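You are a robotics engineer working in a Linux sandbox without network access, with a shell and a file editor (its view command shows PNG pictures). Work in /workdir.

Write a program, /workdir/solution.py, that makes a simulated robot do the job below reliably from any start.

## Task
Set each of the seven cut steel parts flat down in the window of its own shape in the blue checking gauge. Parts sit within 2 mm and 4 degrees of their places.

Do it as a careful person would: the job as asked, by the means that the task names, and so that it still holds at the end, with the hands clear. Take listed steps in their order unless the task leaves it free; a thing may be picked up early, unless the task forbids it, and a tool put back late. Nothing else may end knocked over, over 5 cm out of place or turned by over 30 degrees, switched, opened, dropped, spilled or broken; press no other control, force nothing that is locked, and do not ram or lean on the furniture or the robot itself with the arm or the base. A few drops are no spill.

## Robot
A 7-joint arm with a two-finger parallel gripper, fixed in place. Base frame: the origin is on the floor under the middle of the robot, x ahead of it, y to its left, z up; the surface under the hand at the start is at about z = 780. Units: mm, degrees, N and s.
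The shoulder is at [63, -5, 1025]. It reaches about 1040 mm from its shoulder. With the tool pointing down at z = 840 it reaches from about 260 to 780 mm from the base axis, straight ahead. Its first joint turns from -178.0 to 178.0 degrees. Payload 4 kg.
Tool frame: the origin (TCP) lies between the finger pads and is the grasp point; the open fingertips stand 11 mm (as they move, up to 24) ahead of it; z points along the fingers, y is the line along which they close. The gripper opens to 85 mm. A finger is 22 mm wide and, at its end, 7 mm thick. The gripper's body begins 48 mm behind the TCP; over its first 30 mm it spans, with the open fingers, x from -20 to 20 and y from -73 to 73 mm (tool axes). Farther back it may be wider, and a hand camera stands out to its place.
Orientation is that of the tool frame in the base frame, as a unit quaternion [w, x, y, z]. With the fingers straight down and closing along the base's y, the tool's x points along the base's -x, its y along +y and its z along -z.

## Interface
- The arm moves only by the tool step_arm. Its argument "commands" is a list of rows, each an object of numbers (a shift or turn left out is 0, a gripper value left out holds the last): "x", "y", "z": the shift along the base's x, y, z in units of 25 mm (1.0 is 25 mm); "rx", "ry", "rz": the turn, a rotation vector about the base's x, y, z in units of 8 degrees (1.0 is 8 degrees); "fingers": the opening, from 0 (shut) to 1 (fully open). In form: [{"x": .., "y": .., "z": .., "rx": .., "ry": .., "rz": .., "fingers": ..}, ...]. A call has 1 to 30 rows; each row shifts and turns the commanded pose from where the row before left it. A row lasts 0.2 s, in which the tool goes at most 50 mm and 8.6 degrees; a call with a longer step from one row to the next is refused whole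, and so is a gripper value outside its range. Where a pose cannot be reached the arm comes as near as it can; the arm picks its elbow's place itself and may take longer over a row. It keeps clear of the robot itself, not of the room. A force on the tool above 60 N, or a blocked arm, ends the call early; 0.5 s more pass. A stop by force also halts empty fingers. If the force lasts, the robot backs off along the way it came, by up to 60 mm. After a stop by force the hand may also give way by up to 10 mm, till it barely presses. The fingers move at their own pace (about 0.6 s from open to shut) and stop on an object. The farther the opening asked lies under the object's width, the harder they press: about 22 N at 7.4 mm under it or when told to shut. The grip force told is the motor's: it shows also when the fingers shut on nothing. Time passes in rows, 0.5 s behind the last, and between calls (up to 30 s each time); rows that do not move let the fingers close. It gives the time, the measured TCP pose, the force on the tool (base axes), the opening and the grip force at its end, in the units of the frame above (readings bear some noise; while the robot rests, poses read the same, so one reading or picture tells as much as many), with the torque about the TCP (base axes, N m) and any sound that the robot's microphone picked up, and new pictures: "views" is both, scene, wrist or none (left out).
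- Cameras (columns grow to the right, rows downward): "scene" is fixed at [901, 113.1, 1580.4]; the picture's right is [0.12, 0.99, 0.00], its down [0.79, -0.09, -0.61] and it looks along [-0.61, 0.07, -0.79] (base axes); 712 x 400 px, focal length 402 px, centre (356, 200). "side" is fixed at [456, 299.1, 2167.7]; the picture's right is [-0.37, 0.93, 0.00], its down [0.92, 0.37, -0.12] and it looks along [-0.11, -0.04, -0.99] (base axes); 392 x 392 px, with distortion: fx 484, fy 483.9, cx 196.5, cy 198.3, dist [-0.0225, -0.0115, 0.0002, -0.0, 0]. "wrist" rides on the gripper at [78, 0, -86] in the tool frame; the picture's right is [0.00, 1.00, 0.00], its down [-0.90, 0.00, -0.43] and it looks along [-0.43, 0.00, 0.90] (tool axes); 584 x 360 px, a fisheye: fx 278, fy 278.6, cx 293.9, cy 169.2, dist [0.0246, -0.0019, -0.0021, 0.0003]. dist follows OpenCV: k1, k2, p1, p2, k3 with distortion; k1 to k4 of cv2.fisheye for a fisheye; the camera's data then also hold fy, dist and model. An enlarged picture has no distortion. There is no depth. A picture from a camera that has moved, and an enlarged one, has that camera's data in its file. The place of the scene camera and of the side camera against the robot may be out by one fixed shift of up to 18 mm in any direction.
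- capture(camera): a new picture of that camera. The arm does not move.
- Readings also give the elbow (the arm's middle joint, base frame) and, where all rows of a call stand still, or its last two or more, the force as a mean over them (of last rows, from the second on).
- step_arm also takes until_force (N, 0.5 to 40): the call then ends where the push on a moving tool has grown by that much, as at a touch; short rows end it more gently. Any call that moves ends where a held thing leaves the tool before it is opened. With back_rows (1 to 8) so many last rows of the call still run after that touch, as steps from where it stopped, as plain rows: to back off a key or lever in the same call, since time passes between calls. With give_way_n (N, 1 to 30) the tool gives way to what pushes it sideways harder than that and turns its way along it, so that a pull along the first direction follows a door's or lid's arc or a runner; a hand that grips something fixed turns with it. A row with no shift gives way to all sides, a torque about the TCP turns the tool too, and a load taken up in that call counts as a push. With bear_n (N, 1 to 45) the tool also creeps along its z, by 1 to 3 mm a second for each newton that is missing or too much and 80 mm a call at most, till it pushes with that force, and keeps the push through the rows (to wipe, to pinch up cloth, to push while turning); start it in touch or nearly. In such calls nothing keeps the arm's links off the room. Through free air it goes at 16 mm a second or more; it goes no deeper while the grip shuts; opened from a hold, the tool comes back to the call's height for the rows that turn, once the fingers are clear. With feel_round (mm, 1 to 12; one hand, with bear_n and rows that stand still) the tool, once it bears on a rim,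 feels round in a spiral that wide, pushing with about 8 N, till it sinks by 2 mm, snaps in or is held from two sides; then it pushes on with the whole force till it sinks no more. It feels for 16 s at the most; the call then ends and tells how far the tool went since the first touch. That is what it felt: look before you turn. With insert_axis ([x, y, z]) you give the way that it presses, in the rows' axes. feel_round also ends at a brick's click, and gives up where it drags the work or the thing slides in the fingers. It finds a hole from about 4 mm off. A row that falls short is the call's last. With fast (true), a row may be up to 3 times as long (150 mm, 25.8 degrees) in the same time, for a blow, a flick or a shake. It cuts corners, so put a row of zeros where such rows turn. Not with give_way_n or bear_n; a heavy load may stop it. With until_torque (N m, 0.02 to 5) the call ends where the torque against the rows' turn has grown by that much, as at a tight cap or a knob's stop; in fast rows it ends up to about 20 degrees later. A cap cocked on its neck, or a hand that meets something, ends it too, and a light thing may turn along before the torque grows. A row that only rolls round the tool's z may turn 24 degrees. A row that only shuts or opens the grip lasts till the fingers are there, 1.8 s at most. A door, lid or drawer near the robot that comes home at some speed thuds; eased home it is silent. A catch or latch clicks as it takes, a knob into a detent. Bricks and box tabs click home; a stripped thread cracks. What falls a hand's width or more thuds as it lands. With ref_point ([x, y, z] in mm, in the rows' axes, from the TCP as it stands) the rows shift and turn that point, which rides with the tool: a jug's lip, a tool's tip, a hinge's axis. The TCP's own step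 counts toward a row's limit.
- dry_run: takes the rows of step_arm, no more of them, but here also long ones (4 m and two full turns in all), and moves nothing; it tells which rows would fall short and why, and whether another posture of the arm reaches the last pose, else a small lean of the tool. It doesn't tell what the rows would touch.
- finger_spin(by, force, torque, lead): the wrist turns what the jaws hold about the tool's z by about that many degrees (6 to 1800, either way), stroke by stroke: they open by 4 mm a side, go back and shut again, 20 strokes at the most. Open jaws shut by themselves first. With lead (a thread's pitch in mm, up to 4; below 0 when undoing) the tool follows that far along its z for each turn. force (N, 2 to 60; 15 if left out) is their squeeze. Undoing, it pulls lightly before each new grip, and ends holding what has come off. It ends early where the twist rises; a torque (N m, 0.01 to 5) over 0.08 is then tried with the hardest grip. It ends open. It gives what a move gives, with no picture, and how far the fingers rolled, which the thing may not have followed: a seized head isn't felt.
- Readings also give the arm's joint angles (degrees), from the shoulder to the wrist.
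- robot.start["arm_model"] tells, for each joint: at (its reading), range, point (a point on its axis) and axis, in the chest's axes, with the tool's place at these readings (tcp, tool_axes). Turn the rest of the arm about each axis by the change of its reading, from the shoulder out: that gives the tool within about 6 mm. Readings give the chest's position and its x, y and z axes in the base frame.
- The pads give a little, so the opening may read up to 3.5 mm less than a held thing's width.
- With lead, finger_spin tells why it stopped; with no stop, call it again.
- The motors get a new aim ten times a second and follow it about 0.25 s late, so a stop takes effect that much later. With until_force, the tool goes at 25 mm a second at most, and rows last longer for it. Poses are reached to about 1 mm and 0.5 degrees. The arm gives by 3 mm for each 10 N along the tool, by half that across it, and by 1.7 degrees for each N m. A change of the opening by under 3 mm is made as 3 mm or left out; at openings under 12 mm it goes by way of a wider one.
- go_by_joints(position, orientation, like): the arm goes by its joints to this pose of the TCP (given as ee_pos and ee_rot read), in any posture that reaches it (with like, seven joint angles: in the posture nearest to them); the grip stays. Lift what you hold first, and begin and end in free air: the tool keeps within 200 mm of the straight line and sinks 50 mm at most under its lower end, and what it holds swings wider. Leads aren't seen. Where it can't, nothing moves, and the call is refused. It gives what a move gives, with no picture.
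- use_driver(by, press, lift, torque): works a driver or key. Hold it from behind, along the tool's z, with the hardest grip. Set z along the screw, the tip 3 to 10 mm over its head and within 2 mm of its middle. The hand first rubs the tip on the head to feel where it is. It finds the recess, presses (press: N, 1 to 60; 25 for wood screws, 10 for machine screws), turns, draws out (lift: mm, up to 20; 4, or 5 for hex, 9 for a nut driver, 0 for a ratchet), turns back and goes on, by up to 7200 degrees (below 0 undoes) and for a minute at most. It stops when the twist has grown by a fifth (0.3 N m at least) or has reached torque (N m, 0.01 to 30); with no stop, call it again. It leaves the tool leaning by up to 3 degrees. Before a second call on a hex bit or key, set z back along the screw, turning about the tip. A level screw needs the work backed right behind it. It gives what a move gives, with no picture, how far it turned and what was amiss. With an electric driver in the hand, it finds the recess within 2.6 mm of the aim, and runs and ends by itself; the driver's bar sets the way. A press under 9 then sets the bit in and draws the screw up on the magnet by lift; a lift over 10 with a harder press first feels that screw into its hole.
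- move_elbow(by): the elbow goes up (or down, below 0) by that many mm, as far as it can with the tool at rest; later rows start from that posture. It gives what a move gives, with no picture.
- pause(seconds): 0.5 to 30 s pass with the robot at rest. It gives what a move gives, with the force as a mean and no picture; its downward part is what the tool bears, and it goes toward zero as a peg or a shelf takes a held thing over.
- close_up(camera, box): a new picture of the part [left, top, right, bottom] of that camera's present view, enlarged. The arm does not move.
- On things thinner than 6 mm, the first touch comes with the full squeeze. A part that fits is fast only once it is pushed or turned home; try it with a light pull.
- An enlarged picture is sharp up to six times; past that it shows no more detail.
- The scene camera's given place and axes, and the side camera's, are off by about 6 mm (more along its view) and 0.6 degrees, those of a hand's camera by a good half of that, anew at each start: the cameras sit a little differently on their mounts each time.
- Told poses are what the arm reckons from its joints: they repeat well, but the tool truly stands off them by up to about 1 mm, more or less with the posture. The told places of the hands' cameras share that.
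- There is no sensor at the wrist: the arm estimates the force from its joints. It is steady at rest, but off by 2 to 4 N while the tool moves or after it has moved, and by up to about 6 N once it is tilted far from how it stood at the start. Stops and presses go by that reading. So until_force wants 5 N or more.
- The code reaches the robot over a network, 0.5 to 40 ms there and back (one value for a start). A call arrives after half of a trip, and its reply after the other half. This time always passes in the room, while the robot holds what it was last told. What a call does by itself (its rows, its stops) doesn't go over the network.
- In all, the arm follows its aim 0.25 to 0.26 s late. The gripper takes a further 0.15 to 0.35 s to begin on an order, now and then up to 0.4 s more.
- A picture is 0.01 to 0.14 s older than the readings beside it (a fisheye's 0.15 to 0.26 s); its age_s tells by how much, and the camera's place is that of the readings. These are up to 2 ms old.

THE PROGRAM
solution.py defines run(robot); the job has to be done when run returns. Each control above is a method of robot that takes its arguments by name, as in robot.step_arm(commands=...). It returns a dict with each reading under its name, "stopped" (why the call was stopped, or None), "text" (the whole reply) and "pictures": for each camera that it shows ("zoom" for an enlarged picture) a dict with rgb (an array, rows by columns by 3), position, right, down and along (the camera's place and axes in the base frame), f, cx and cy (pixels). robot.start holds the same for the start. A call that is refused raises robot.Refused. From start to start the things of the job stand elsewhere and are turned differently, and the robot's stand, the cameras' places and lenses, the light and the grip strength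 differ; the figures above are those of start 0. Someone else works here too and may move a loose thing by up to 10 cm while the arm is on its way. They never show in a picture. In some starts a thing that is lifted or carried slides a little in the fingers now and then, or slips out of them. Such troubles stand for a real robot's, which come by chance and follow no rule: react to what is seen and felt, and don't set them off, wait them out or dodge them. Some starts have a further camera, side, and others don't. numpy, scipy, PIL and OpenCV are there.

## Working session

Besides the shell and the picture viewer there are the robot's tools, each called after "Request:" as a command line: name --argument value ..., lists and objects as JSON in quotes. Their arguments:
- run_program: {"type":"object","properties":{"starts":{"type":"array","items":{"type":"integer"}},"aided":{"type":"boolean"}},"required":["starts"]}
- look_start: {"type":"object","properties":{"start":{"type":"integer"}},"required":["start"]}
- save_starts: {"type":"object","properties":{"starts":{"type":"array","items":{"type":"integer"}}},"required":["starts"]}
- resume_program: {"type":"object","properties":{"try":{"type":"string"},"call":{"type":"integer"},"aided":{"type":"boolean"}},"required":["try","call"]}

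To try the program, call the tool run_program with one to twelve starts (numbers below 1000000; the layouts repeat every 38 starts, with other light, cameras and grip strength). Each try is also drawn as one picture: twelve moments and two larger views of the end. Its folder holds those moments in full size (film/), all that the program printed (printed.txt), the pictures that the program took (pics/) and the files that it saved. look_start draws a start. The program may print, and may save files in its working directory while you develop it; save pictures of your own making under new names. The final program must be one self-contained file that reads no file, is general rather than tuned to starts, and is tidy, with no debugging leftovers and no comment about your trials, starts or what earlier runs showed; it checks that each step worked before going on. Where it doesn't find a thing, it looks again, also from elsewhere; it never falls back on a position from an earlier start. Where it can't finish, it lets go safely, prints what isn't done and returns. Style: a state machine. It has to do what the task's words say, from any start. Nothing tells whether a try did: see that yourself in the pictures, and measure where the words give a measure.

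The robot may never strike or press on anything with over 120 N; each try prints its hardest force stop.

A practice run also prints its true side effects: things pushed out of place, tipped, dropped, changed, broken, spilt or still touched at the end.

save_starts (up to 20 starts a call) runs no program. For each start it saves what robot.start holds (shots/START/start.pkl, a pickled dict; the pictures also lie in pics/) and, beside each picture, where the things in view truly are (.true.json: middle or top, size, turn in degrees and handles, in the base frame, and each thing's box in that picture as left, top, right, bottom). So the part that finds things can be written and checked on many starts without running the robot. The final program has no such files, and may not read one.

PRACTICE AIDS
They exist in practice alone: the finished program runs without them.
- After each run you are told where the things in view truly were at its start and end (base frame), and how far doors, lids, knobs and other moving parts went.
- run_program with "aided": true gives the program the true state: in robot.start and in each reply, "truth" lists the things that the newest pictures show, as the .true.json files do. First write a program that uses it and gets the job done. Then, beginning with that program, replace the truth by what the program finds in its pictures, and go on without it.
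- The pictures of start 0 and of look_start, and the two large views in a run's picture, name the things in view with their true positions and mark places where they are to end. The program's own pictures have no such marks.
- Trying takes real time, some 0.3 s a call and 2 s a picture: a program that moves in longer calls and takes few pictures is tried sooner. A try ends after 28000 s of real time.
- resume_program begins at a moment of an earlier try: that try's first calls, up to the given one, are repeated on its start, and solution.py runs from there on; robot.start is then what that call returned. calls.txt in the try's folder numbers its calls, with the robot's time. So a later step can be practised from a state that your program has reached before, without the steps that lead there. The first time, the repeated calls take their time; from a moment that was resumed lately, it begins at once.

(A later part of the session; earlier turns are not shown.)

```bash
cd /workdir && cat src/a_geometry.py src/b_vision.py src/c_search.py
```

```text
"""Set seven cut steel parts into their windows in the blue checking gauge.

Units are mm, degrees and N. A pose is a 4x4 matrix, in the base frame unless said otherwise.
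A part's frame lies in the middle of its upper face, the gauge's frame in the middle of its
blue face; z points out of these faces.
"""
import collections
import contextlib
import itertools

import cv2
import numpy as np
from scipy.ndimage import gaussian_filter1d, maximum_filter, minimum_filter1d
from scipy.optimize import least_squares
from scipy.spatial.transform import Rotation

BENCH_Z = 780.0          # rough height of the bench; the gauge's face gives the exact one
BOARD_HEIGHT = 5.0       # the boards on which the parts lie
THICKNESS = 20.0         # of every part
CHAMFER = 0.8            # on every edge of the parts and of the gauge
GAUGE_SIZE = (300.0, 200.0)
GAUGE_HEIGHT = 19.0      # blue face above the bench
WINDOW_DEPTH = 6.0
WINDOW_MARGIN = 1.6      # a window's mouth is this much wider than its part, all round
PIN_HEIGHT = 5.0         # locating pins above the blue face


# ---------------------------------------------------------------- poses

def make_pose(rotation=None, position=(0.0, 0.0, 0.0)):
    pose = np.eye(4)
    if rotation is not None:
        pose[:3, :3] = rotation
    pose[:3, 3] = position
    return pose


def shift(x=0.0, y=0.0, z=0.0):
    return make_pose(position=(x, y, z))


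def turn(x=0.0, y=0.0, z=0.0):
    """The pose of a rotation vector."""
    return make_pose(Rotation.from_rotvec((x, y, z), degrees=True).as_matrix())


def inverse(pose):
    return make_pose(pose[:3, :3].T, -pose[:3, :3].T @ pose[:3, 3])


def apply(pose, points):
    return points @ pose[:3, :3].T + pose[:3, 3]


def rotation_vector(pose):
    return Rotation.from_matrix(pose[:3, :3]).as_rotvec(degrees=True)


def distance(a, b):
    return float(np.linalg.norm(a[:3, 3] - b[:3, 3]))


def angle_between(a, b):
    return float(np.linalg.norm(rotation_vector(inverse(a) @ b)))


def tilt_of(pose):
    """How far a pose's z axis is from the vertical."""
    return float(np.degrees(np.arccos(min(1.0, abs(pose[2, 2])))))


def yaw_of(pose):
    return float(np.degrees(np.arctan2(pose[1, 0], pose[0, 0])))


def wrap(angle):
    return (angle + 180.0) % 360.0 - 180.0


def unit(vectors):
    return vectors / np.linalg.norm(vectors, axis=-1, keepdims=True)


def at_height(points, z=0.0):
    """Plane points as points in space."""
    points = np.asarray(points, float)
    return np.concatenate([points, np.full(points.shape[:-1] + (1,), z)], axis=-1)


# ---------------------------------------------------------------- shapes

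def arc(x, y, radius, start, end, sides):
    angles = np.radians(np.linspace(start, end, sides + 1))
    return [(x + radius * np.cos(a), y + radius * np.sin(a)) for a in angles]


def edge_samples(polygon, offset, spacing):
    """Points along a polygon's edges, moved by offset to their right, and those normals."""
    normals = unit(np.roll(polygon, -1, axis=0) - polygon) @ np.array([[0, -1], [1, 0]])
    before = np.roll(normals, 1, axis=0)
    corners = polygon + offset * (normals + before) / (1 + np.sum(normals * before, 1))[:, None]
    points, directions = [], []
    for a, b, normal in zip(corners, np.roll(corners, -1, axis=0), normals):
        usable = np.linalg.norm(b - a) - 1.0
        count = max(1, round(usable / spacing))
        points += [a + unit(b - a) * (0.5 + usable * (k + 0.5) / count) for k in range(count)]
        directions += [normal] * count
    return at_height(points), at_height(directions)


class Shape:
    """The drawing of a part: outline (anticlockwise), holes, and the ways to grip it.

    A grip is (x, y, direction of closing, width). Grips are listed best first.
    """

    def __init__(self, outline, holes, grips, half_turn=False):
        self.outline = np.array(outline, float)
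        self.holes = [np.array(arc(x, y, r, 360, 30, 11)) for x, y, r in holes]
        self.grips = grips
        self.symmetries = [turn(), turn(z=180)] if half_turn else [turn()]
        self.corners = np.vstack([at_height(self.outline), at_height(self.outline, -THICKNESS)])
        rings = [edge_samples(ring, -CHAMFER, 1.5) for ring in [self.outline] + self.holes]
        self.face_edge = tuple(np.vstack(column) for column in zip(*rings))
        mouth, outward = edge_samples(self.outline, WINDOW_MARGIN, 1.5)
        self.window_edge = mouth, -outward
        grid = np.array(list(itertools.product(np.arange(-40, 41, 4.0), repeat=2)))
        depth = np.max([self.outside(grid)] + [-polygon_distance(h, grid) for h in self.holes], 0)
        self.face_inside = at_height(grid[depth < -3.5])

    def outside(self, points):
        return polygon_distance(self.outline, points)

    def clearance(self, pose, points):
        """How far points are from the part when it is at this pose."""
        local = apply(inverse(pose), points)
        return prism_distance(self.outside(local[:, :2]), local[:, 2], THICKNESS)

    def box(self, pose):
        return pose, self.corners.min(axis=0) - 1.0, self.corners.max(axis=0) + 1.0


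def polygon_distance(polygon, points):
    """Distance of points from a polygon, below zero inside it."""
    contour = polygon.astype(np.float32)
    return -np.array([cv2.pointPolygonTest(contour, (x, y), True) for x, y in points.tolist()])


def prism_distance(sideways, z, thickness):
    upright = np.maximum(z, -thickness - z)
    outside = np.hypot(np.maximum(sideways, 0.0), np.maximum(upright, 0.0))
    return outside + np.minimum(np.maximum(sideways, upright), 0.0)


SHAPES = {
    "lug": Shape(
        [(-23, -30.5), (23, -30.5)] + arc(0, 7.5, 23, 0, 180, 8),
        [(0, 7.5, 9)],
        [(0, -4, 0, 46), (0, 0, 90, 61), (0, -17, 0, 46)]),
    "gusset": Shape(
        [(-30, -16), (-16, -30), (28, -30), (30, -28), (30, -18), (-18, 30), (-28, 30), (-30, 28)],
        [],
        [(-8.5, -8.5, 45, 41), (0, -16, 0, 60), (-16, 0, 90, 60)]),
    "angle": Shape(
        [(-23, -32), (-21, -34), (21, -34), (23, -32), (23, -14), (21, -12), (-1, -12), (-1, 32),
         (-3, 34), (-21, 34), (-23, 32)],
        [],
        [(-12, 2, 0, 22), (-10, 0, 90, 68), (0, -21, 0, 46)]),
    "tee": Shape(
        [(-11, -30), (-9, -32), (9, -32), (11, -30), (11, 10), (23, 10), (25, 12), (25, 30),
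         (23, 32), (-23, 32), (-25, 30), (-25, 12), (-23, 10), (-11, 10)],
        [],
        [(0, -4, 0, 22), (0, 0, 90, 64), (0, 19, 0, 50)]),
    "flange": Shape(
        [(21, -9), (21, 9)] + arc(0, 27, 11, 24, 156, 6)
        + [(-21, 9), (-21, -9)] + arc(0, -27, 11, 204, 336, 6),
        [(0, 0, 13), (0, 27, 5), (0, -27, 5)],
        [(0, 0, 0, 42), (0, 0, 26, 45.6), (0, 0, -26, 45.6), (0, 0, 90, 76)], half_turn=True),
    "link": Shape(
        [(-12, -6.8)] + arc(0, -20, 18, 157.5, 382.5, 10) + [(12, -6.8)]
        + arc(0, 26, 12, 0, 180, 8),
        [(0, -20, 8), (0, 26, 5)],
        [(0, 7, 0, 24), (0, 18, 0, 24), (0, -20, 11, 35.3), (0, -20, -11, 35.3), (0, 0, 90, 76)]),
    "fork": Shape(
        arc(0, -9, 23, 180, 360, 8) + [(23, 32), (9, 32), (9, -2), (-9, -2), (-9, 32), (-23, 32)],
        [],
        [(0, 1, 0, 46), (0, 0, 90, 64), (0, 16, 0, 46), (0, -10, 0, 46)]),
}
PLATE = np.array([(-1, -1), (1, -1), (1, 1), (-1, 1)]) * np.array(GAUGE_SIZE) / 2
PLATE_EDGE = edge_samples(PLATE, -CHAMFER, 3.0)


# ---------------------------------------------------------------- the hand

FULL_OPENING = 85.0


def fingertip(opening):
    """How far the fingertips stand ahead of the TCP; they swing forward as they close."""
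    return 11.0 + 0.93 * (np.sqrt(57.15 ** 2 - (opening / 2 - 4.9) ** 2) - 43.0)


def hand_boxes(tool, opening):
    """The gripper as boxes (pose, low corner, high corner): pads, their backs, links, body."""
    tip, gap = fingertip(opening), opening / 2
    boxes = [(tool, (-22, -45, -160), (22, 45, -54))]
    for side in (tool, tool @ turn(z=180)):
        boxes += [(side, (-11, gap, tip - 40), (11, gap + 7.5, tip)),
                  (side, (-9, gap + 7, tip - 45), (9, gap + 17, tip - 14)),
                  (side, (-19, gap + 2, tip - 60), (19, gap + 28, tip - 38)),
                  (side, (-20, min(gap, 10), -60), (20, 73, tip - 56))]
    return boxes


def hidden(eye, points, boxes):
    """Which points lie behind one of the boxes, seen from eye."""
    result = np.zeros(len(points), bool)
    for pose, low, high in boxes:
        back = inverse(pose)
        origin = apply(back, eye)
        rays = apply(back, points) - origin
        rays[rays == 0] = 1e-9
        a, b = (np.array(low) - origin) / rays, (np.array(high) - origin) / rays
        enter, leave = np.minimum(a, b).max(axis=1), np.maximum(a, b).min(axis=1)
        result |= (enter < leave) & (enter < 1.0) & (leave > 0.0)
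    return result


# ---------------------------------------------------------------- pictures

def told_camera(picture):
    axes = np.array([picture["right"], picture["down"], picture["along"]], float).T
    return make_pose(Rotation.from_matrix(axes).as_matrix(), picture["position"])


def white_balance(picture):
    """Gains for red, green and blue that take the cast out of a picture of the mostly grey room."""
    rgb = np.asarray(picture["rgb"], np.float32).reshape(-1, 3)
    rgb = rgb[(rgb.min(axis=1) > 30) & (rgb.max(axis=1) < 245)]
    return 1.0 / np.median(rgb / rgb.mean(axis=1, keepdims=True), axis=0)


class View:
    """A picture without distortion, its camera's pose, and the things that block its sight."""

    def __init__(self, picture, camera, gains, tool=None, opening=FULL_OPENING):
        self.camera, self.tool = camera, tool
        self.blockers = [] if tool is None else hand_boxes(tool, opening)
        self.focal = float(picture["f"])
        self.centre = np.array([picture["cx"], picture["cy"]], float) - 0.5
        red, green, blue = np.moveaxis(np.asarray(picture["rgb"], np.float32) * gains, -1, 0)
        light = (red + green + blue) / 3
        self.colour = np.dstack([light, blue - red, green - (red + blue) / 2])
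        self.blue = (blue - red) / (light + 15.0)
        self.size = np.array(light.shape[::-1])

    @property
    def eye(self):
        return self.camera[:3, 3]

    def project(self, points):
        local = apply(inverse(self.camera), points)
        return local[..., :2] / np.maximum(local[..., 2:], 1.0) * self.focal + self.centre

    def rays(self, pixels):
        return at_height((pixels - self.centre) / self.focal, 1.0) @ self.camera[:3, :3].T

    def on_level(self, pixels, z):
        """Where the pixels' rays meet the level z."""
        rays = self.rays(pixels)
        return self.eye + rays * (z - self.eye[2]) / np.minimum(rays[:, 2:], -1e-3)

    def pixel_size(self, point):
        """The width of a pixel at this point."""
        return max(float(apply(inverse(self.camera), point)[2]), 1.0) / self.focal

    def sees(self, points, blockers=()):
        pixels = self.project(points)
        inside = np.all((pixels > 4) & (pixels < self.size - 5), axis=-1)
        return inside & ~hidden(self.eye, points, self.blockers + list(blockers))


def sample(image, pixels):
    flat = pixels.reshape(len(pixels), -1, 2).astype(np.float32)
    values = cv2.remap(image, flat, None, cv2.INTER_LINEAR, borderMode=cv2.BORDER_REPLICATE)
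    return values.reshape(pixels.shape[:-1] + image.shape[2:])


def plane_grid(plane, half_x, half_y, step):
    xs, ys = np.arange(-half_x, half_x + 1e-6, step), np.arange(-half_y, half_y + 1e-6, step)
    return apply(plane, at_height(np.stack(np.meshgrid(xs, ys), axis=-1)))


# ---------------------------------------------------------------- fitting outlines to pictures

PROFILE_STEP = 0.5       # pixels
BLUE = 0.25              # least blueness of the gauge's face
NEAR_REACHES = (3.5, 3.0, 2.5, 2.0, 2.0, 2.0)   # how far each round of a fit looks for edges
WIDE_REACHES = (4.5, 4.0, 3.5) + NEAR_REACHES


def steel_edge(view, pixels):
    """Where each profile first leaves the even face of a part: (index, found)."""
    profiles = sample(view.colour, pixels).mean(axis=2)
    slope = np.linalg.norm(gaussian_filter1d(profiles, 1.5, axis=1, order=1, mode="nearest"),
                           axis=2) / PROFILE_STEP
    noise = np.percentile(slope, 25)
    rise = slope - minimum_filter1d(slope, 9, axis=1, origin=4, mode="nearest")
    least = np.maximum(2.5 * noise + 0.3, 0.07 * slope.max(axis=1, keepdims=True))
    peak = np.zeros(slope.shape, bool)
    peak[:, 1:-1] = (slope[:, 1:-1] >= slope[:, :-2]) & (slope[:, 1:-1] > slope[:, 2:])
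    peak &= rise > least
    index = np.maximum(np.argmax(peak, axis=1), 1)
    rows = np.arange(len(index))
    before, here, after = (slope[rows, index + k] for k in (-1, 0, 1))
    fraction = 0.5 * (before - after) / np.minimum(before - 2 * here + after, -1e-6)
    return index + np.clip(fraction, -0.5, 0.5), peak.any(axis=1)


def blue_edge(view, pixels):
    """Where each profile leaves the blue face of the gauge: (index, found)."""
    profiles = sample(view.colour[..., 1], pixels).mean(axis=2)
    ends = sample(view.blue, pixels[:, [0, -1]]).mean(axis=2)
    high, low = profiles[:, :3].mean(axis=1), np.sort(profiles, axis=1)[:, :4].mean(axis=1)
    middle = (high + low) / 2
    index = np.maximum(np.argmax(profiles < middle[:, None], axis=1), 1)
    rows = np.arange(len(index))
    before, here = profiles[rows, index - 1], profiles[rows, index]
    fraction = np.clip((before - middle) / np.maximum(before - here, 1e-6), 0.0, 1.0)
    return index - 1 + fraction, (ends[:, 0] > BLUE) & (ends[:, 1] < 0.5 * ends[:, 0])


def measure_edge(view, pose, edge, finder, reach, blockers):
    """Look across a flat outline, from its material outward, for the edge in the picture.

    Gives, in the outline's frame, the visible points and for each: the unit normal of the plane
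    through the eye and the edge as seen, the point's distance from that plane, whether the edge
    was found, how wide the chamfer beyond it looks, and the size of a pixel.
    """
    points, normals = edge
    world = apply(pose, points)
    outward = normals @ pose[:3, :3].T
    seen = view.sees(world - 1.5 * outward, blockers) & view.sees(world, blockers)
    if seen.sum() < 8 or (view.eye - pose[:3, 3]) @ pose[:3, 2] <= 0:
        return None
    points, world, outward = points[seen], world[seen], outward[seen]
    tangents = np.cross(pose[:3, 2], outward)
    pixels = view.project(world)
    along = unit(view.project(world + 0.5 * tangents) - pixels)
    across = np.stack([along[:, 1], -along[:, 0]], axis=1)
    across *= np.sign(np.sum(across * (view.project(world + 0.5 * outward) - pixels), 1))[:, None]
    pixel = view.pixel_size(world.mean(axis=0))
    count = int(max(reach / pixel, 4.0) / PROFILE_STEP)
    steps = np.arange(-count, count + 1) * PROFILE_STEP
    sides = np.linspace(-1, 1, 5) * max(0.7 / pixel, 1.5)
    grid = (pixels[:, None, None] + steps[:, None, None] * across[:, None, None]
            + sides[:, None] * along[:, None, None])
    index, found = finder(view, grid)
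    rays = view.rays(pixels + ((index - count) * PROFILE_STEP)[:, None] * across)
    planes = unit(np.cross(rays, tangents))
    planes *= np.sign(np.sum(planes * outward, axis=1))[:, None]
    gaps = np.sum(planes * (view.eye - world), axis=1)
    chamfers = CHAMFER * np.maximum(np.sum(planes * (outward - pose[:3, 2]), axis=1), 0.0)
    return points, planes @ pose[:3, :3], gaps, found, chamfers, np.full(len(gaps), pixel)


class Fit:
    """A fitted pose, the share of the visible outline that bears it out, and how much is visible."""

    def __init__(self, pose, support=0.0, visible=0.0):
        self.pose, self.support, self.visible = pose, support, visible

    def good(self, support=0.7, visible=0.5):
        return self.support >= support and self.visible >= visible


def fit_outline(pose, views, edge, finder, spread, reaches, blockers=(), blend=0.0):
    """Move a pose until its outline lies on the edges in all views.

    spread tells how far the pose may be out: about and along its x, y and z.
    blend is the chance that a chamfer looks like the face, so that its far edge is what is seen.
    """
    prior = pose
    stiffness = np.diag(1.0 / np.concatenate([np.radians(spread[:3]), spread[3:]]) ** 2)
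    slack = 0.12 if len(views) == 1 else 0.25
    for reach in reaches:
        measured = [measure_edge(view, pose, edge, finder, reach, blockers) for view in views]
        measured = [m for m in measured if m is not None]
        if not measured:
            return Fit(pose)
        points, planes, gaps, found, chamfers, pixel = map(np.concatenate, zip(*measured))
        accuracy = np.hypot(slack, 0.3 * pixel)
        jacobian = np.hstack([np.cross(points, planes), planes])
        away = inverse(prior) @ pose
        offset = np.concatenate([np.radians(rotation_vector(away)), away[:3, 3]])
        step = np.zeros(6)
        for width in np.geomspace(max(reach - 1.5, 0.1), max(0.15 * (reach - 1.5), 0.05), 6):
            errors = gaps - jacobian @ step
            near = (1 - blend) / (1 + (errors / (accuracy + width)) ** 2) ** 2
            far = blend / (1 + ((errors - chamfers) / (accuracy + width)) ** 2) ** 2
            weighted = jacobian.T * (0.3 * found * (near + far) / accuracy ** 2)
            wanted = gaps - chamfers * far / (near + far)
            step = np.linalg.solve(weighted @ jacobian + stiffness,
                                   weighted @ wanted - stiffness @ offset)
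        pose = pose @ shift(*step[3:]) @ turn(*np.degrees(step[:3]))
    errors = gaps - jacobian @ step
    on_edge = found & (np.abs(errors) < 2.2 * accuracy)
    on_chamfer = found & (errors > 0) & (errors < chamfers + 2.2 * accuracy)
    borne = np.where(on_edge, 1.0, 0.8 * on_chamfer)
    shares = np.split(borne, np.cumsum([len(m[0]) for m in measured])[:-1])
    support = min(share.mean() for share in shares)
    return Fit(pose, float(support), max(len(share) for share in shares) / len(edge[0]))


def fit_part(name, pose, view, spread, reaches=NEAR_REACHES):
    return fit_outline(pose, [view], SHAPES[name].face_edge, steel_edge, spread, reaches, blend=0.3)


# ---------------------------------------------------------------- searching pictures

MAP_STEP = 1.5           # cell size of an edge map
MAP_BORDER = 30          # cells round the searched area, enough for the largest shape
DIRECTIONS = 12


class EdgeMap:
    """The edges that a view shows on a plane, sorted by direction, to match outlines against."""

    def __init__(self, view, plane, radius):
        self.plane, self.cells = plane, 2 * int(radius / MAP_STEP) + 1
        half = (self.cells // 2 + MAP_BORDER) * MAP_STEP
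        grid = plane_grid(plane, half, half, MAP_STEP / 2)
        blur = 0.3 * MAP_STEP / view.pixel_size(plane[:3, 3])
        flat = sample(cv2.GaussianBlur(view.colour, (0, 0), max(blur, 0.6)), view.project(grid))
        dx, dy = (cv2.Sobel(flat, -1, *order) / (4 * MAP_STEP) for order in ((1, 0), (0, 1)))
        xx, xy, yy = (np.sum(product, axis=2) for product in (dx * dx, dx * dy, dy * dy))
        strength = np.sqrt(xx + yy)
        edge = strength ** 2 / (strength ** 2 + (1.0 + 2.0 * np.median(strength)) ** 2)
        coarse = grid[::2, ::2]
        seen = view.sees(coarse.reshape(-1, 3)).reshape(coarse.shape[:2])
        self.layers = []
        for angle in np.arange(DIRECTIONS) * np.pi / DIRECTIONS:
            c, s = float(np.cos(angle)), float(np.sin(angle))
            aligned = (xx * c * c + 2 * xy * c * s + yy * s * s) / (xx + yy + 1e-6)
            response = edge * np.clip((aligned - 0.75) / 0.15, 0.0, 1.0)
            self.layers.append(maximum_filter(response, 5)[::2, ::2] * seen)
        self.busy = np.ascontiguousarray(edge[::2, ::2])

    def mean_over(self, layers, points):
        """For each place of a pattern, the mean of the layers at its points."""
        total = np.zeros((self.cells, self.cells), np.float32)
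        offsets = np.round(points[:, :2] / MAP_STEP).astype(int) + MAP_BORDER
        for layer, (x, y) in zip(layers, offsets.tolist()):
            total += layer[y:y + self.cells, x:x + self.cells]
        return total / len(points)

    def matches(self, edge, inside, count=3):
        """The best places for an outline with an even inside, as (score, pose)."""
        points, normals, inside = edge[0][::3], edge[1][::3], inside[::3]
        yaws, scores = np.arange(0, 360, 5), []
        for yaw in yaws:
            spin = turn(z=yaw)
            across = apply(spin, normals)
            bins = np.round(np.arctan2(across[:, 1], across[:, 0]) / np.pi * DIRECTIONS)
            layers = [self.layers[int(k) % DIRECTIONS] for k in bins]
            scores.append(self.mean_over(layers, apply(spin, points))
                          - self.mean_over([self.busy] * len(inside), apply(spin, inside)))
        scores = np.array(scores)
        found = []
        for _ in range(count):
            k, row, column = np.unravel_index(np.argmax(scores), scores.shape)
            x, y = (np.array([column, row]) - self.cells // 2) * MAP_STEP
            found.append((float(scores[k, row, column]), self.plane @ shift(x, y) @ turn(z=yaws[k])))
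            similar = np.abs(wrap(yaws - yaws[k])) < 25
            scores[similar, max(row - 7, 0):row + 8, max(column - 7, 0):column + 8] = -1.0
        return found


def find_part(name, view, maps, plausible):
    """The best plausible fit of a part among its matches in the edge maps, or None."""
    shape = SHAPES[name]
    matches = [match for edges in maps for match in edges.matches(shape.face_edge, shape.face_inside)]
    fits, tried = [], collections.Counter()
    for score, pose in sorted(matches, key=lambda match: -match[0]):
        patch = tuple(12 * view.project(pose[:3, 3]) // view.size)
        tried[patch] += 1
        if score > 0.35 and tried[patch] <= 6 and len(fits) < 48:
            fits.append(fit_part(name, pose, view, (12, 12, 10, 8, 8, 12), WIDE_REACHES))
    fits = [fit for fit in fits if fit.good(0.83, 0.75) and plausible(name, fit.pose, view)]
    return max(fits, key=lambda fit: fit.support, default=None)


def blue_plate(view, z):
    """The largest blue patch as a rectangle on the level z: (pose, length, width), or None."""
    mask = (cv2.GaussianBlur(view.blue, (0, 0), 1.0) > BLUE) & (view.colour[..., 1] > 12)
    contours, _ = cv2.findContours(mask.astype(np.uint8), cv2.RETR_EXTERNAL, cv2.CHAIN_APPROX_NONE)
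    contour = max(contours, key=cv2.contourArea, default=None)
    if contour is None or cv2.contourArea(contour) < 300:
        return None
    outline = view.on_level(contour[:, 0].astype(float), z)[:, :2].astype(np.float32)
    (x, y), (length, width), yaw = cv2.minAreaRect(outline)
    if length < width:
        length, width, yaw = width, length, yaw + 90
    return shift(x, y, z) @ turn(z=yaw), length, width


def calibrate(mount, gauge, sightings):
    """The camera's place on the tool and the level gauge's pose that best explain sightings.

    A sighting is a pose of the tool and the gauge's pose in the camera's frame as seen from it.
    """
    def unpack(values):
        return (mount @ shift(*values[:3]) @ turn(*values[3:6]),
                shift(*values[6:9]) @ gauge @ turn(z=values[9]))

    def misfit(values):
        new_mount, new_gauge = unpack(values)
        errors = [inverse(new_gauge) @ tool @ new_mount @ seen for tool, seen in sightings]
        return np.concatenate([np.r_[e[:3, 3], 2 * rotation_vector(e)] for e in errors]
                              + [0.05 * values[:3]])

    result = least_squares(misfit, np.zeros(10))
    return (*unpack(result.x), float(np.abs(result.fun).max()))
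```

```bash
cd /workdir && cat src/d_robot.py src/e_grasp.py
```

```text
# ---------------------------------------------------------------- the arm and its camera

ROW_TIME, ROW_SHIFT, ROW_TURN, MOST_ROWS = 0.2, 25.0, 8.0, 30
TOUCH_FORCE = 10.0
MOST_ARM_ROLL = 55.0     # beyond this roll of the upper arm, the elbow hangs out to the side
SHOULDER = np.array([60.0, 0.0, 1025.0])
UPPER_ARM, FOREARM, HAND_LENGTH = 421.0, 314.0, 310.0


def azimuth(point):
    return float(np.degrees(np.arctan2(point[1] - SHOULDER[1], point[0] - SHOULDER[0])))


def twist_of(tool):
    """The tool's heading against the arm's, which is about the angle of the last joint."""
    return wrap(yaw_of(tool) - azimuth(tool[:3, 3]))


def wrist_of(tool):
    return tool[:3, 3] - HAND_LENGTH * tool[:3, 2]


def highest_elbow(wrist):
    span = min(np.linalg.norm(wrist - SHOULDER), UPPER_ARM + FOREARM - 0.1)
    line = unit(wrist - SHOULDER)
    along = (span ** 2 + UPPER_ARM ** 2 - FOREARM ** 2) / (2 * span)
    up = unit(np.array([0.0, 0.0, 1.0]) - line[2] * line)
    return SHOULDER + along * line + np.sqrt(UPPER_ARM ** 2 - along ** 2) * up


def reach_margin(tool):
    """How easily the arm takes this pose with its elbow up; below zero it cannot."""
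    wrist = wrist_of(tool)
    span, out = np.linalg.norm(wrist - SHOULDER), np.linalg.norm((wrist - SHOULDER)[:2])
    margin = min(UPPER_ARM + FOREARM - 10.0 - span, span - 270.0, out - 150.0)
    if margin < 0:
        return margin
    bend = np.degrees(np.arccos(np.clip(unit(wrist - highest_elbow(wrist)) @ tool[:3, 2], -1, 1)))
    return min(margin, 3.0 * (112.0 - bend))


def raised(pose, z):
    """The pose, lifted to the height z if it is lower."""
    return shift(z=max(0.0, z - pose[2, 3])) @ pose


class Arm:
    """Moves the tool along straight lines, turning it the way that the last joint allows."""

    def __init__(self, robot):
        self.robot = robot
        self.read(robot.start)
        self.aim = self.pose
        self.free_z = BENCH_Z + 100.0

    def read(self, reply):
        w, x, y, z = reply["ee_rot"]
        self.pose = make_pose(Rotation.from_quat([x, y, z, w]).as_matrix(), reply["ee_pos"])
        self.opening, self.joints = reply["width"], reply["joint angles"]
        self.stopped = reply.get("stopped")

    def path(self, goals, speed):
        """One pose for each row on the way from the present aim through the goals."""
        poses, start = [self.aim], self.aim
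        twist = self.joints[6] + wrap(twist_of(start) - self.joints[6])
        for goal in goals:
            end_twist = twist + wrap(twist_of(goal) - twist)
            if abs(end_twist) > 180 and abs(end_twist - twist) > 10:
                end_twist = wrap(end_twist)
            leans = [turn(z=-yaw_of(pose)) @ make_pose(pose[:3, :3]) for pose in (start, goal)]
            change = rotation_vector(inverse(leans[0]) @ leans[1])
            swing = end_twist - twist + wrap(azimuth(goal[:3, 3]) - azimuth(start[:3, 3]))
            rows = max(distance(start, goal) / (speed * ROW_TIME),
                       (abs(swing) + np.linalg.norm(change)) / ROW_TURN)
            for share in np.linspace(0, 1, int(np.ceil(rows - 1e-3)) + 1)[1:]:
                position = start[:3, 3] + share * (goal[:3, 3] - start[:3, 3])
                poses.append(shift(*position) @ turn(z=yaw_of(start) + share * swing)
                             @ leans[0] @ turn(*share * change))
            start, twist = goal, end_twist
        return poses

    def move(self, goals, speed=200.0, opening=None, guarded=False, rest=2):
        """Go through the goals; tells whether the last one was reached with no stop."""
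        poses = self.path(goals, speed)
        rows = []
        for before, after in zip(poses, poses[1:]):
            step = (after[:3, 3] - before[:3, 3]) / ROW_SHIFT
            spin = rotation_vector(after @ inverse(before)) / ROW_TURN
            rows.append(dict(zip(("x", "y", "z", "rx", "ry", "rz"), np.r_[step, spin].tolist())))
        rows += [{} for _ in range(rest if rows else max(rest, 1))]
        if opening is not None:
            rows[0]["fingers"] = min(1.0, opening / FULL_OPENING)
        options = {"until_force": TOUCH_FORCE} if guarded else {}
        for first in range(0, len(rows), MOST_ROWS):
            self.read(self.robot.step_arm(commands=rows[first:first + MOST_ROWS], **options))
            if self.stopped:
                break
        goal = poses[-1]
        arrived = (not self.stopped and distance(self.pose, goal) < 4.0
                   and angle_between(self.pose, goal) < 3.0)
        # Taking the aim half way to the measured pose works off the arm's standing error.
        halfway = (goal[:3, 3] + self.pose[:3, 3]) / 2
        self.aim = make_pose(goal[:3, :3], halfway) if arrived else self.pose
        return arrived

    def set_fingers(self, opening):
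        self.move([], opening=opening, rest=5)

    def rise(self, height, speed=100.0):
        return self.move([shift(z=height) @ self.aim], speed)

    def feel_round(self, radius):
        """Bear down lightly and feel round in a spiral until the held part sinks."""
        self.read(self.robot.step_arm(commands=[{}, {}], bear_n=TOUCH_FORCE, feel_round=radius,
                                      insert_axis=[0, 0, -1]))
        self.aim = self.pose

    def drag(self, way):
        """Bear down lightly and draw what lies under the fingertips along."""
        row = dict(zip("xy", (way[:2] / ROW_SHIFT / 6).tolist()))
        self.read(self.robot.step_arm(commands=[row] * 6 + [{}], bear_n=TOUCH_FORCE))
        self.aim = self.pose

    def travel(self, goal, opening=FULL_OPENING):
        """Take the empty hand to a pose, by way of the free air over the bench."""
        for again in (False, True):
            if again or abs(self.joints[2]) > MOST_ARM_ROLL:
                self.change_posture(goal)
            way = [raised(self.aim, self.free_z), raised(goal, self.free_z), goal]
            if self.move(way, opening=opening, rest=3):
                return True
        return False

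    def change_posture(self, goal):
        """Go high over the goal in the arm's plain posture, with the elbow up."""
        high = self.free_z + 55.0
        if self.aim[2, 3] < high:
            self.move([raised(self.aim, high)])
        over = raised(goal, high)
        x, y, z, w = Rotation.from_matrix(over[:3, :3]).as_quat().tolist()
        like = [azimuth(over[:3, 3]), 30, 0, 90, 0, 60, float(np.clip(twist_of(over), -170, 170))]
        with contextlib.suppress(self.robot.Refused):
            self.read(self.robot.go_by_joints(position=over[:3, 3].tolist(),
                                              orientation=[w, x, y, z], like=like))
            self.aim = self.pose


class Eye:
    """The camera on the wrist."""

    CLEAR_SIGHT = 15.0   # a line of sight this far from the tool's axis passes clear of the fingers

    def __init__(self, robot, arm):
        self.robot, self.arm = robot, arm
        self.lens = robot.start["pictures"]["wrist"]
        self.told_mount = inverse(arm.pose) @ told_camera(self.lens)
        self.mount = self.told_mount
        self.gains = white_balance(self.lens)

    def snap(self, point, radius):
        """An enlarged view of all that lies within radius of a point."""
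        local = apply(inverse(self.arm.pose @ self.mount), point)
        aside = max(np.hypot(*local[:2]), 1e-6)
        centre = (np.array([self.lens["cx"], self.lens["cy"]])
                  + self.lens["f"] * np.arctan2(aside, local[2]) * local[:2] / aside)
        size = np.array(np.shape(self.lens["rgb"])[1::-1])
        half = min(self.lens["f"] * np.arctan2(radius, np.linalg.norm(local)), size.min() / 2)
        centre = np.clip(centre, half, size - half)
        box = np.r_[centre - half, centre + half].tolist()
        picture = self.robot.close_up(camera="wrist", box=box)["pictures"]["zoom"]
        # The picture's axes tell the tool's turn more finely than the arm's rounded reading.
        axes = (told_camera(picture) @ inverse(self.told_mount))[:3, :3]
        tool = make_pose(axes, self.arm.pose[:3, 3])
        return View(picture, tool @ self.mount, self.gains, tool, self.arm.opening)

    def look(self, point, span, radius, twist=0.0, slant=-15.0):
        """View a point from span away, the line of sight slanting outward; None if out of reach."""
        for extra in (0, 8, -8, 16, -16, 24, 32, 40, 48):
            sight = turn(z=azimuth(point)) @ turn(y=-slant - extra) @ turn(z=twist) @ turn(x=180)
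            tool = (shift(*point) @ sight @ shift(z=-span) @ turn(y=self.CLEAR_SIGHT)
                    @ shift(*-self.mount[:3, 3]))
            tool = raised(tool, self.arm.free_z)
            if reach_margin(tool) > 8.0:
                return self.snap(point, radius) if self.arm.travel(tool) else None
        return None


# ---------------------------------------------------------------- planning grasps

GRIP_DEPTH = 11.5        # of the pads' lowest corner, under the part's upper face
SHALLOW_DEPTH = 5.0      # the same, where things stand close beside the part
PAD_HALF_WIDTH = 11.0
RELEASE_GAP = 4.0        # between pad and part, on letting go
DRAG_LENGTH = 20.0
STYLES = ([(lean, GRIP_DEPTH) for lean in (0, 6, -6, 12, -12, 18, -18, 25, -25)]
          + [(lean, SHALLOW_DEPTH) for lean in (0, 6, -6)])


class Grasp:
    """A way to hold a part: the tool's pose in the part's frame, and the fingers' openings."""

    def __init__(self, grip, flip, lean, depth, gap):
        x, y, direction, self.width = grip
        self.key = (grip, flip)
        self.opening = min(self.width + 2 * gap, FULL_OPENING)
        self.release = self.width + 2 * RELEASE_GAP
        angle = np.radians(abs(lean))
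        advance = (depth - PAD_HALF_WIDTH * np.sin(angle)) / np.cos(angle)
        self.tool = (shift(x, y) @ turn(z=direction + 90 + flip) @ turn(x=180) @ turn(y=lean)
                     @ shift(z=advance - fingertip(self.width)))


def hand_points(tool, opening):
    """Points all over the fingers and under the camera."""
    shares = np.array(list(itertools.product(np.linspace(0, 1, 6), (0, 1), (0.6, 1))))
    boxes = hand_boxes(tool, opening)[1:] + [(tool, (55, -25, -110), (100, 25, -68))]
    return np.vstack([apply(pose, low + shares * np.subtract(high, low))
                      for pose, low, high in boxes])


class Bench:
    """What is known of the work place: the gauge, its windows, and where the parts are."""

    def __init__(self):
        self.gauge = None
        self.windows = {}    # name: pose in the gauge's frame
        self.parts = {}      # name: pose, as last seen
        self.seated = set()
        self.stale = False   # whether the gauge has to be found anew

    def set_gauge(self, gauge):
        """Take a new pose of the gauge; the windows and the seated parts go with it."""
        if self.gauge is not None:
            gauge = min(gauge, gauge @ turn(z=180), key=lambda pose: angle_between(pose, self.gauge))
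            for name in self.seated:
                self.parts[name] = gauge @ inverse(self.gauge) @ self.parts[name]
        self.gauge, self.stale = gauge, False

    @property
    def z(self):
        return self.gauge[2, 3] - GAUGE_HEIGHT

    def seats(self, name, gauge=None):
        """The poses in which a part sits in its window."""
        window = (self.gauge if gauge is None else gauge) @ self.windows[name]
        seat = window @ shift(z=THICKNESS - WINDOW_DEPTH)
        return [seat @ symmetry for symmetry in SHAPES[name].symmetries]

    def nearest_seat(self, name, pose, gauge=None):
        return min(self.seats(name, gauge), key=lambda seat: angle_between(seat, pose))

    def seat_error(self, name, pose, gauge=None):
        """How far a part's corners are, at most, beside and above or below their seated places."""
        corners = SHAPES[name].corners
        error = apply(pose, corners) - apply(self.nearest_seat(name, pose, gauge), corners)
        return np.hypot(error[:, 0], error[:, 1]).max(), np.abs(error[:, 2]).max()

    def is_seated(self, name, pose):
        """A part can lie this low in the gauge only within the close fit of its window."""
        if name not in self.windows:
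            return False
        beside, height = self.seat_error(name, pose)
        return beside < 4.0 and height < 2.8

    def gauge_clearance(self, points):
        local = apply(inverse(self.gauge), points)
        return prism_distance(polygon_distance(PLATE, local[:, :2]), local[:, 2], GAUGE_HEIGHT + 20)

    def may_be_window(self, name, pose, view):
        """Whether a part at this pose, seen from afar, looks just like its own empty window."""
        if name not in self.windows or distance(view.camera, pose) < 220.0:
            return False
        shape = SHAPES[name]
        behind = view.on_level(view.project(apply(pose, at_height(shape.outline))), self.gauge[2, 3])
        local = apply(inverse(self.gauge @ self.windows[name]), behind)
        return np.abs(shape.outside(local[:, :2]) - WINDOW_MARGIN).mean() < 3.0

    def plausible(self, name, pose, view):
        """Whether a view can show a part so: resting on something low, and not inside the gauge."""
        corners = apply(pose, SHAPES[name].corners)
        return (-8.0 < corners[:, 2].min() - self.z < 45.0 and tilt_of(pose) < 70.0
                and self.gauge_clearance(corners).min() > -WINDOW_DEPTH - 2.5
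                and not self.may_be_window(name, pose, view))

    def clearance(self, name, points):
        """The least distance of points from the bench, the gauge and all parts but one."""
        low = points[points[:, 2] < self.z + 75.0]
        if not len(low):
            return 20.0
        least = min(low[:, 2].min() - self.z, self.gauge_clearance(low).min())
        for other, pose in self.parts.items():
            near = low[np.linalg.norm(low - pose[:3, 3], axis=1) < 55.0]
            if other != name and len(near):
                least = min(least, SHAPES[other].clearance(pose, near).min())
        return least

    def carry_z(self, name):
        """The height at which the underside of a carried part is clear of all others."""
        tops = [apply(pose, SHAPES[other].corners)[:, 2].max()
                for other, pose in self.parts.items() if other != name]
        return max(tops + [self.gauge[2, 3] + THICKNESS - WINDOW_DEPTH]) + 14.0

    def hand_cost(self, name, tool, width, opening):
        """The cost of a pose of the hand, by its reach and the room round open and shut fingers."""
        reach = min(reach_margin(tool), reach_margin(raised(tool, self.z + 75.0)))
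        if reach < 0:
            return np.inf
        room = self.clearance(name, np.vstack([hand_points(tool, gap) for gap in (width, opening)]))
        if room < 1.0:
            return np.inf
        twist = abs(twist_of(tool))
        return (max(0.0, 20.0 - reach) * 0.4 + max(0.0, 4.5 - room) * 3.0
                + twist / 100.0 + max(0.0, twist - 150.0) * 0.3)

    def way_out(self, name):
        """The shift that takes a hemmed-in part farthest from what stands round it."""
        flank = apply(self.parts[name] @ shift(z=-5.0), SHAPES[name].face_edge[0][::3])
        ways = at_height(arc(0, 0, DRAG_LENGTH, 0, 330, 11))
        return max(ways, key=lambda way: sum(self.clearance(name, flank + share * way)
                                             for share in (0.2, 0.5, 1.0)))

    def plan(self, name, targets, failures):
        """The cheapest way to take a part from where it lies to one of the target poses.

        Gives (cost, grasp, target), or None. Grasps that have failed before cost more.
        """
        best = None
        for (rank, grip), flip, (lean, depth), gap in itertools.product(
                enumerate(SHAPES[name].grips), (0, 180), STYLES, (7.0, 4.0)):
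            grasp = Grasp(grip, flip, lean, depth, gap)
            cost = (5.0 * min(rank, 1) + rank + 0.3 * abs(lean) + 2.0 * (GRIP_DEPTH - depth)
                    + (7.0 - gap) + 6.0 * failures.count(grasp.key))
            if best and cost >= best[0]:
                continue
            cost += self.hand_cost(name, self.parts[name] @ grasp.tool, grasp.width, grasp.opening)
            for target in targets if cost < np.inf else []:
                total = cost + self.hand_cost(name, target @ grasp.tool, grasp.width, grasp.release)
                if total < (best[0] if best else np.inf):
                    best = total, grasp, target
        return best
```

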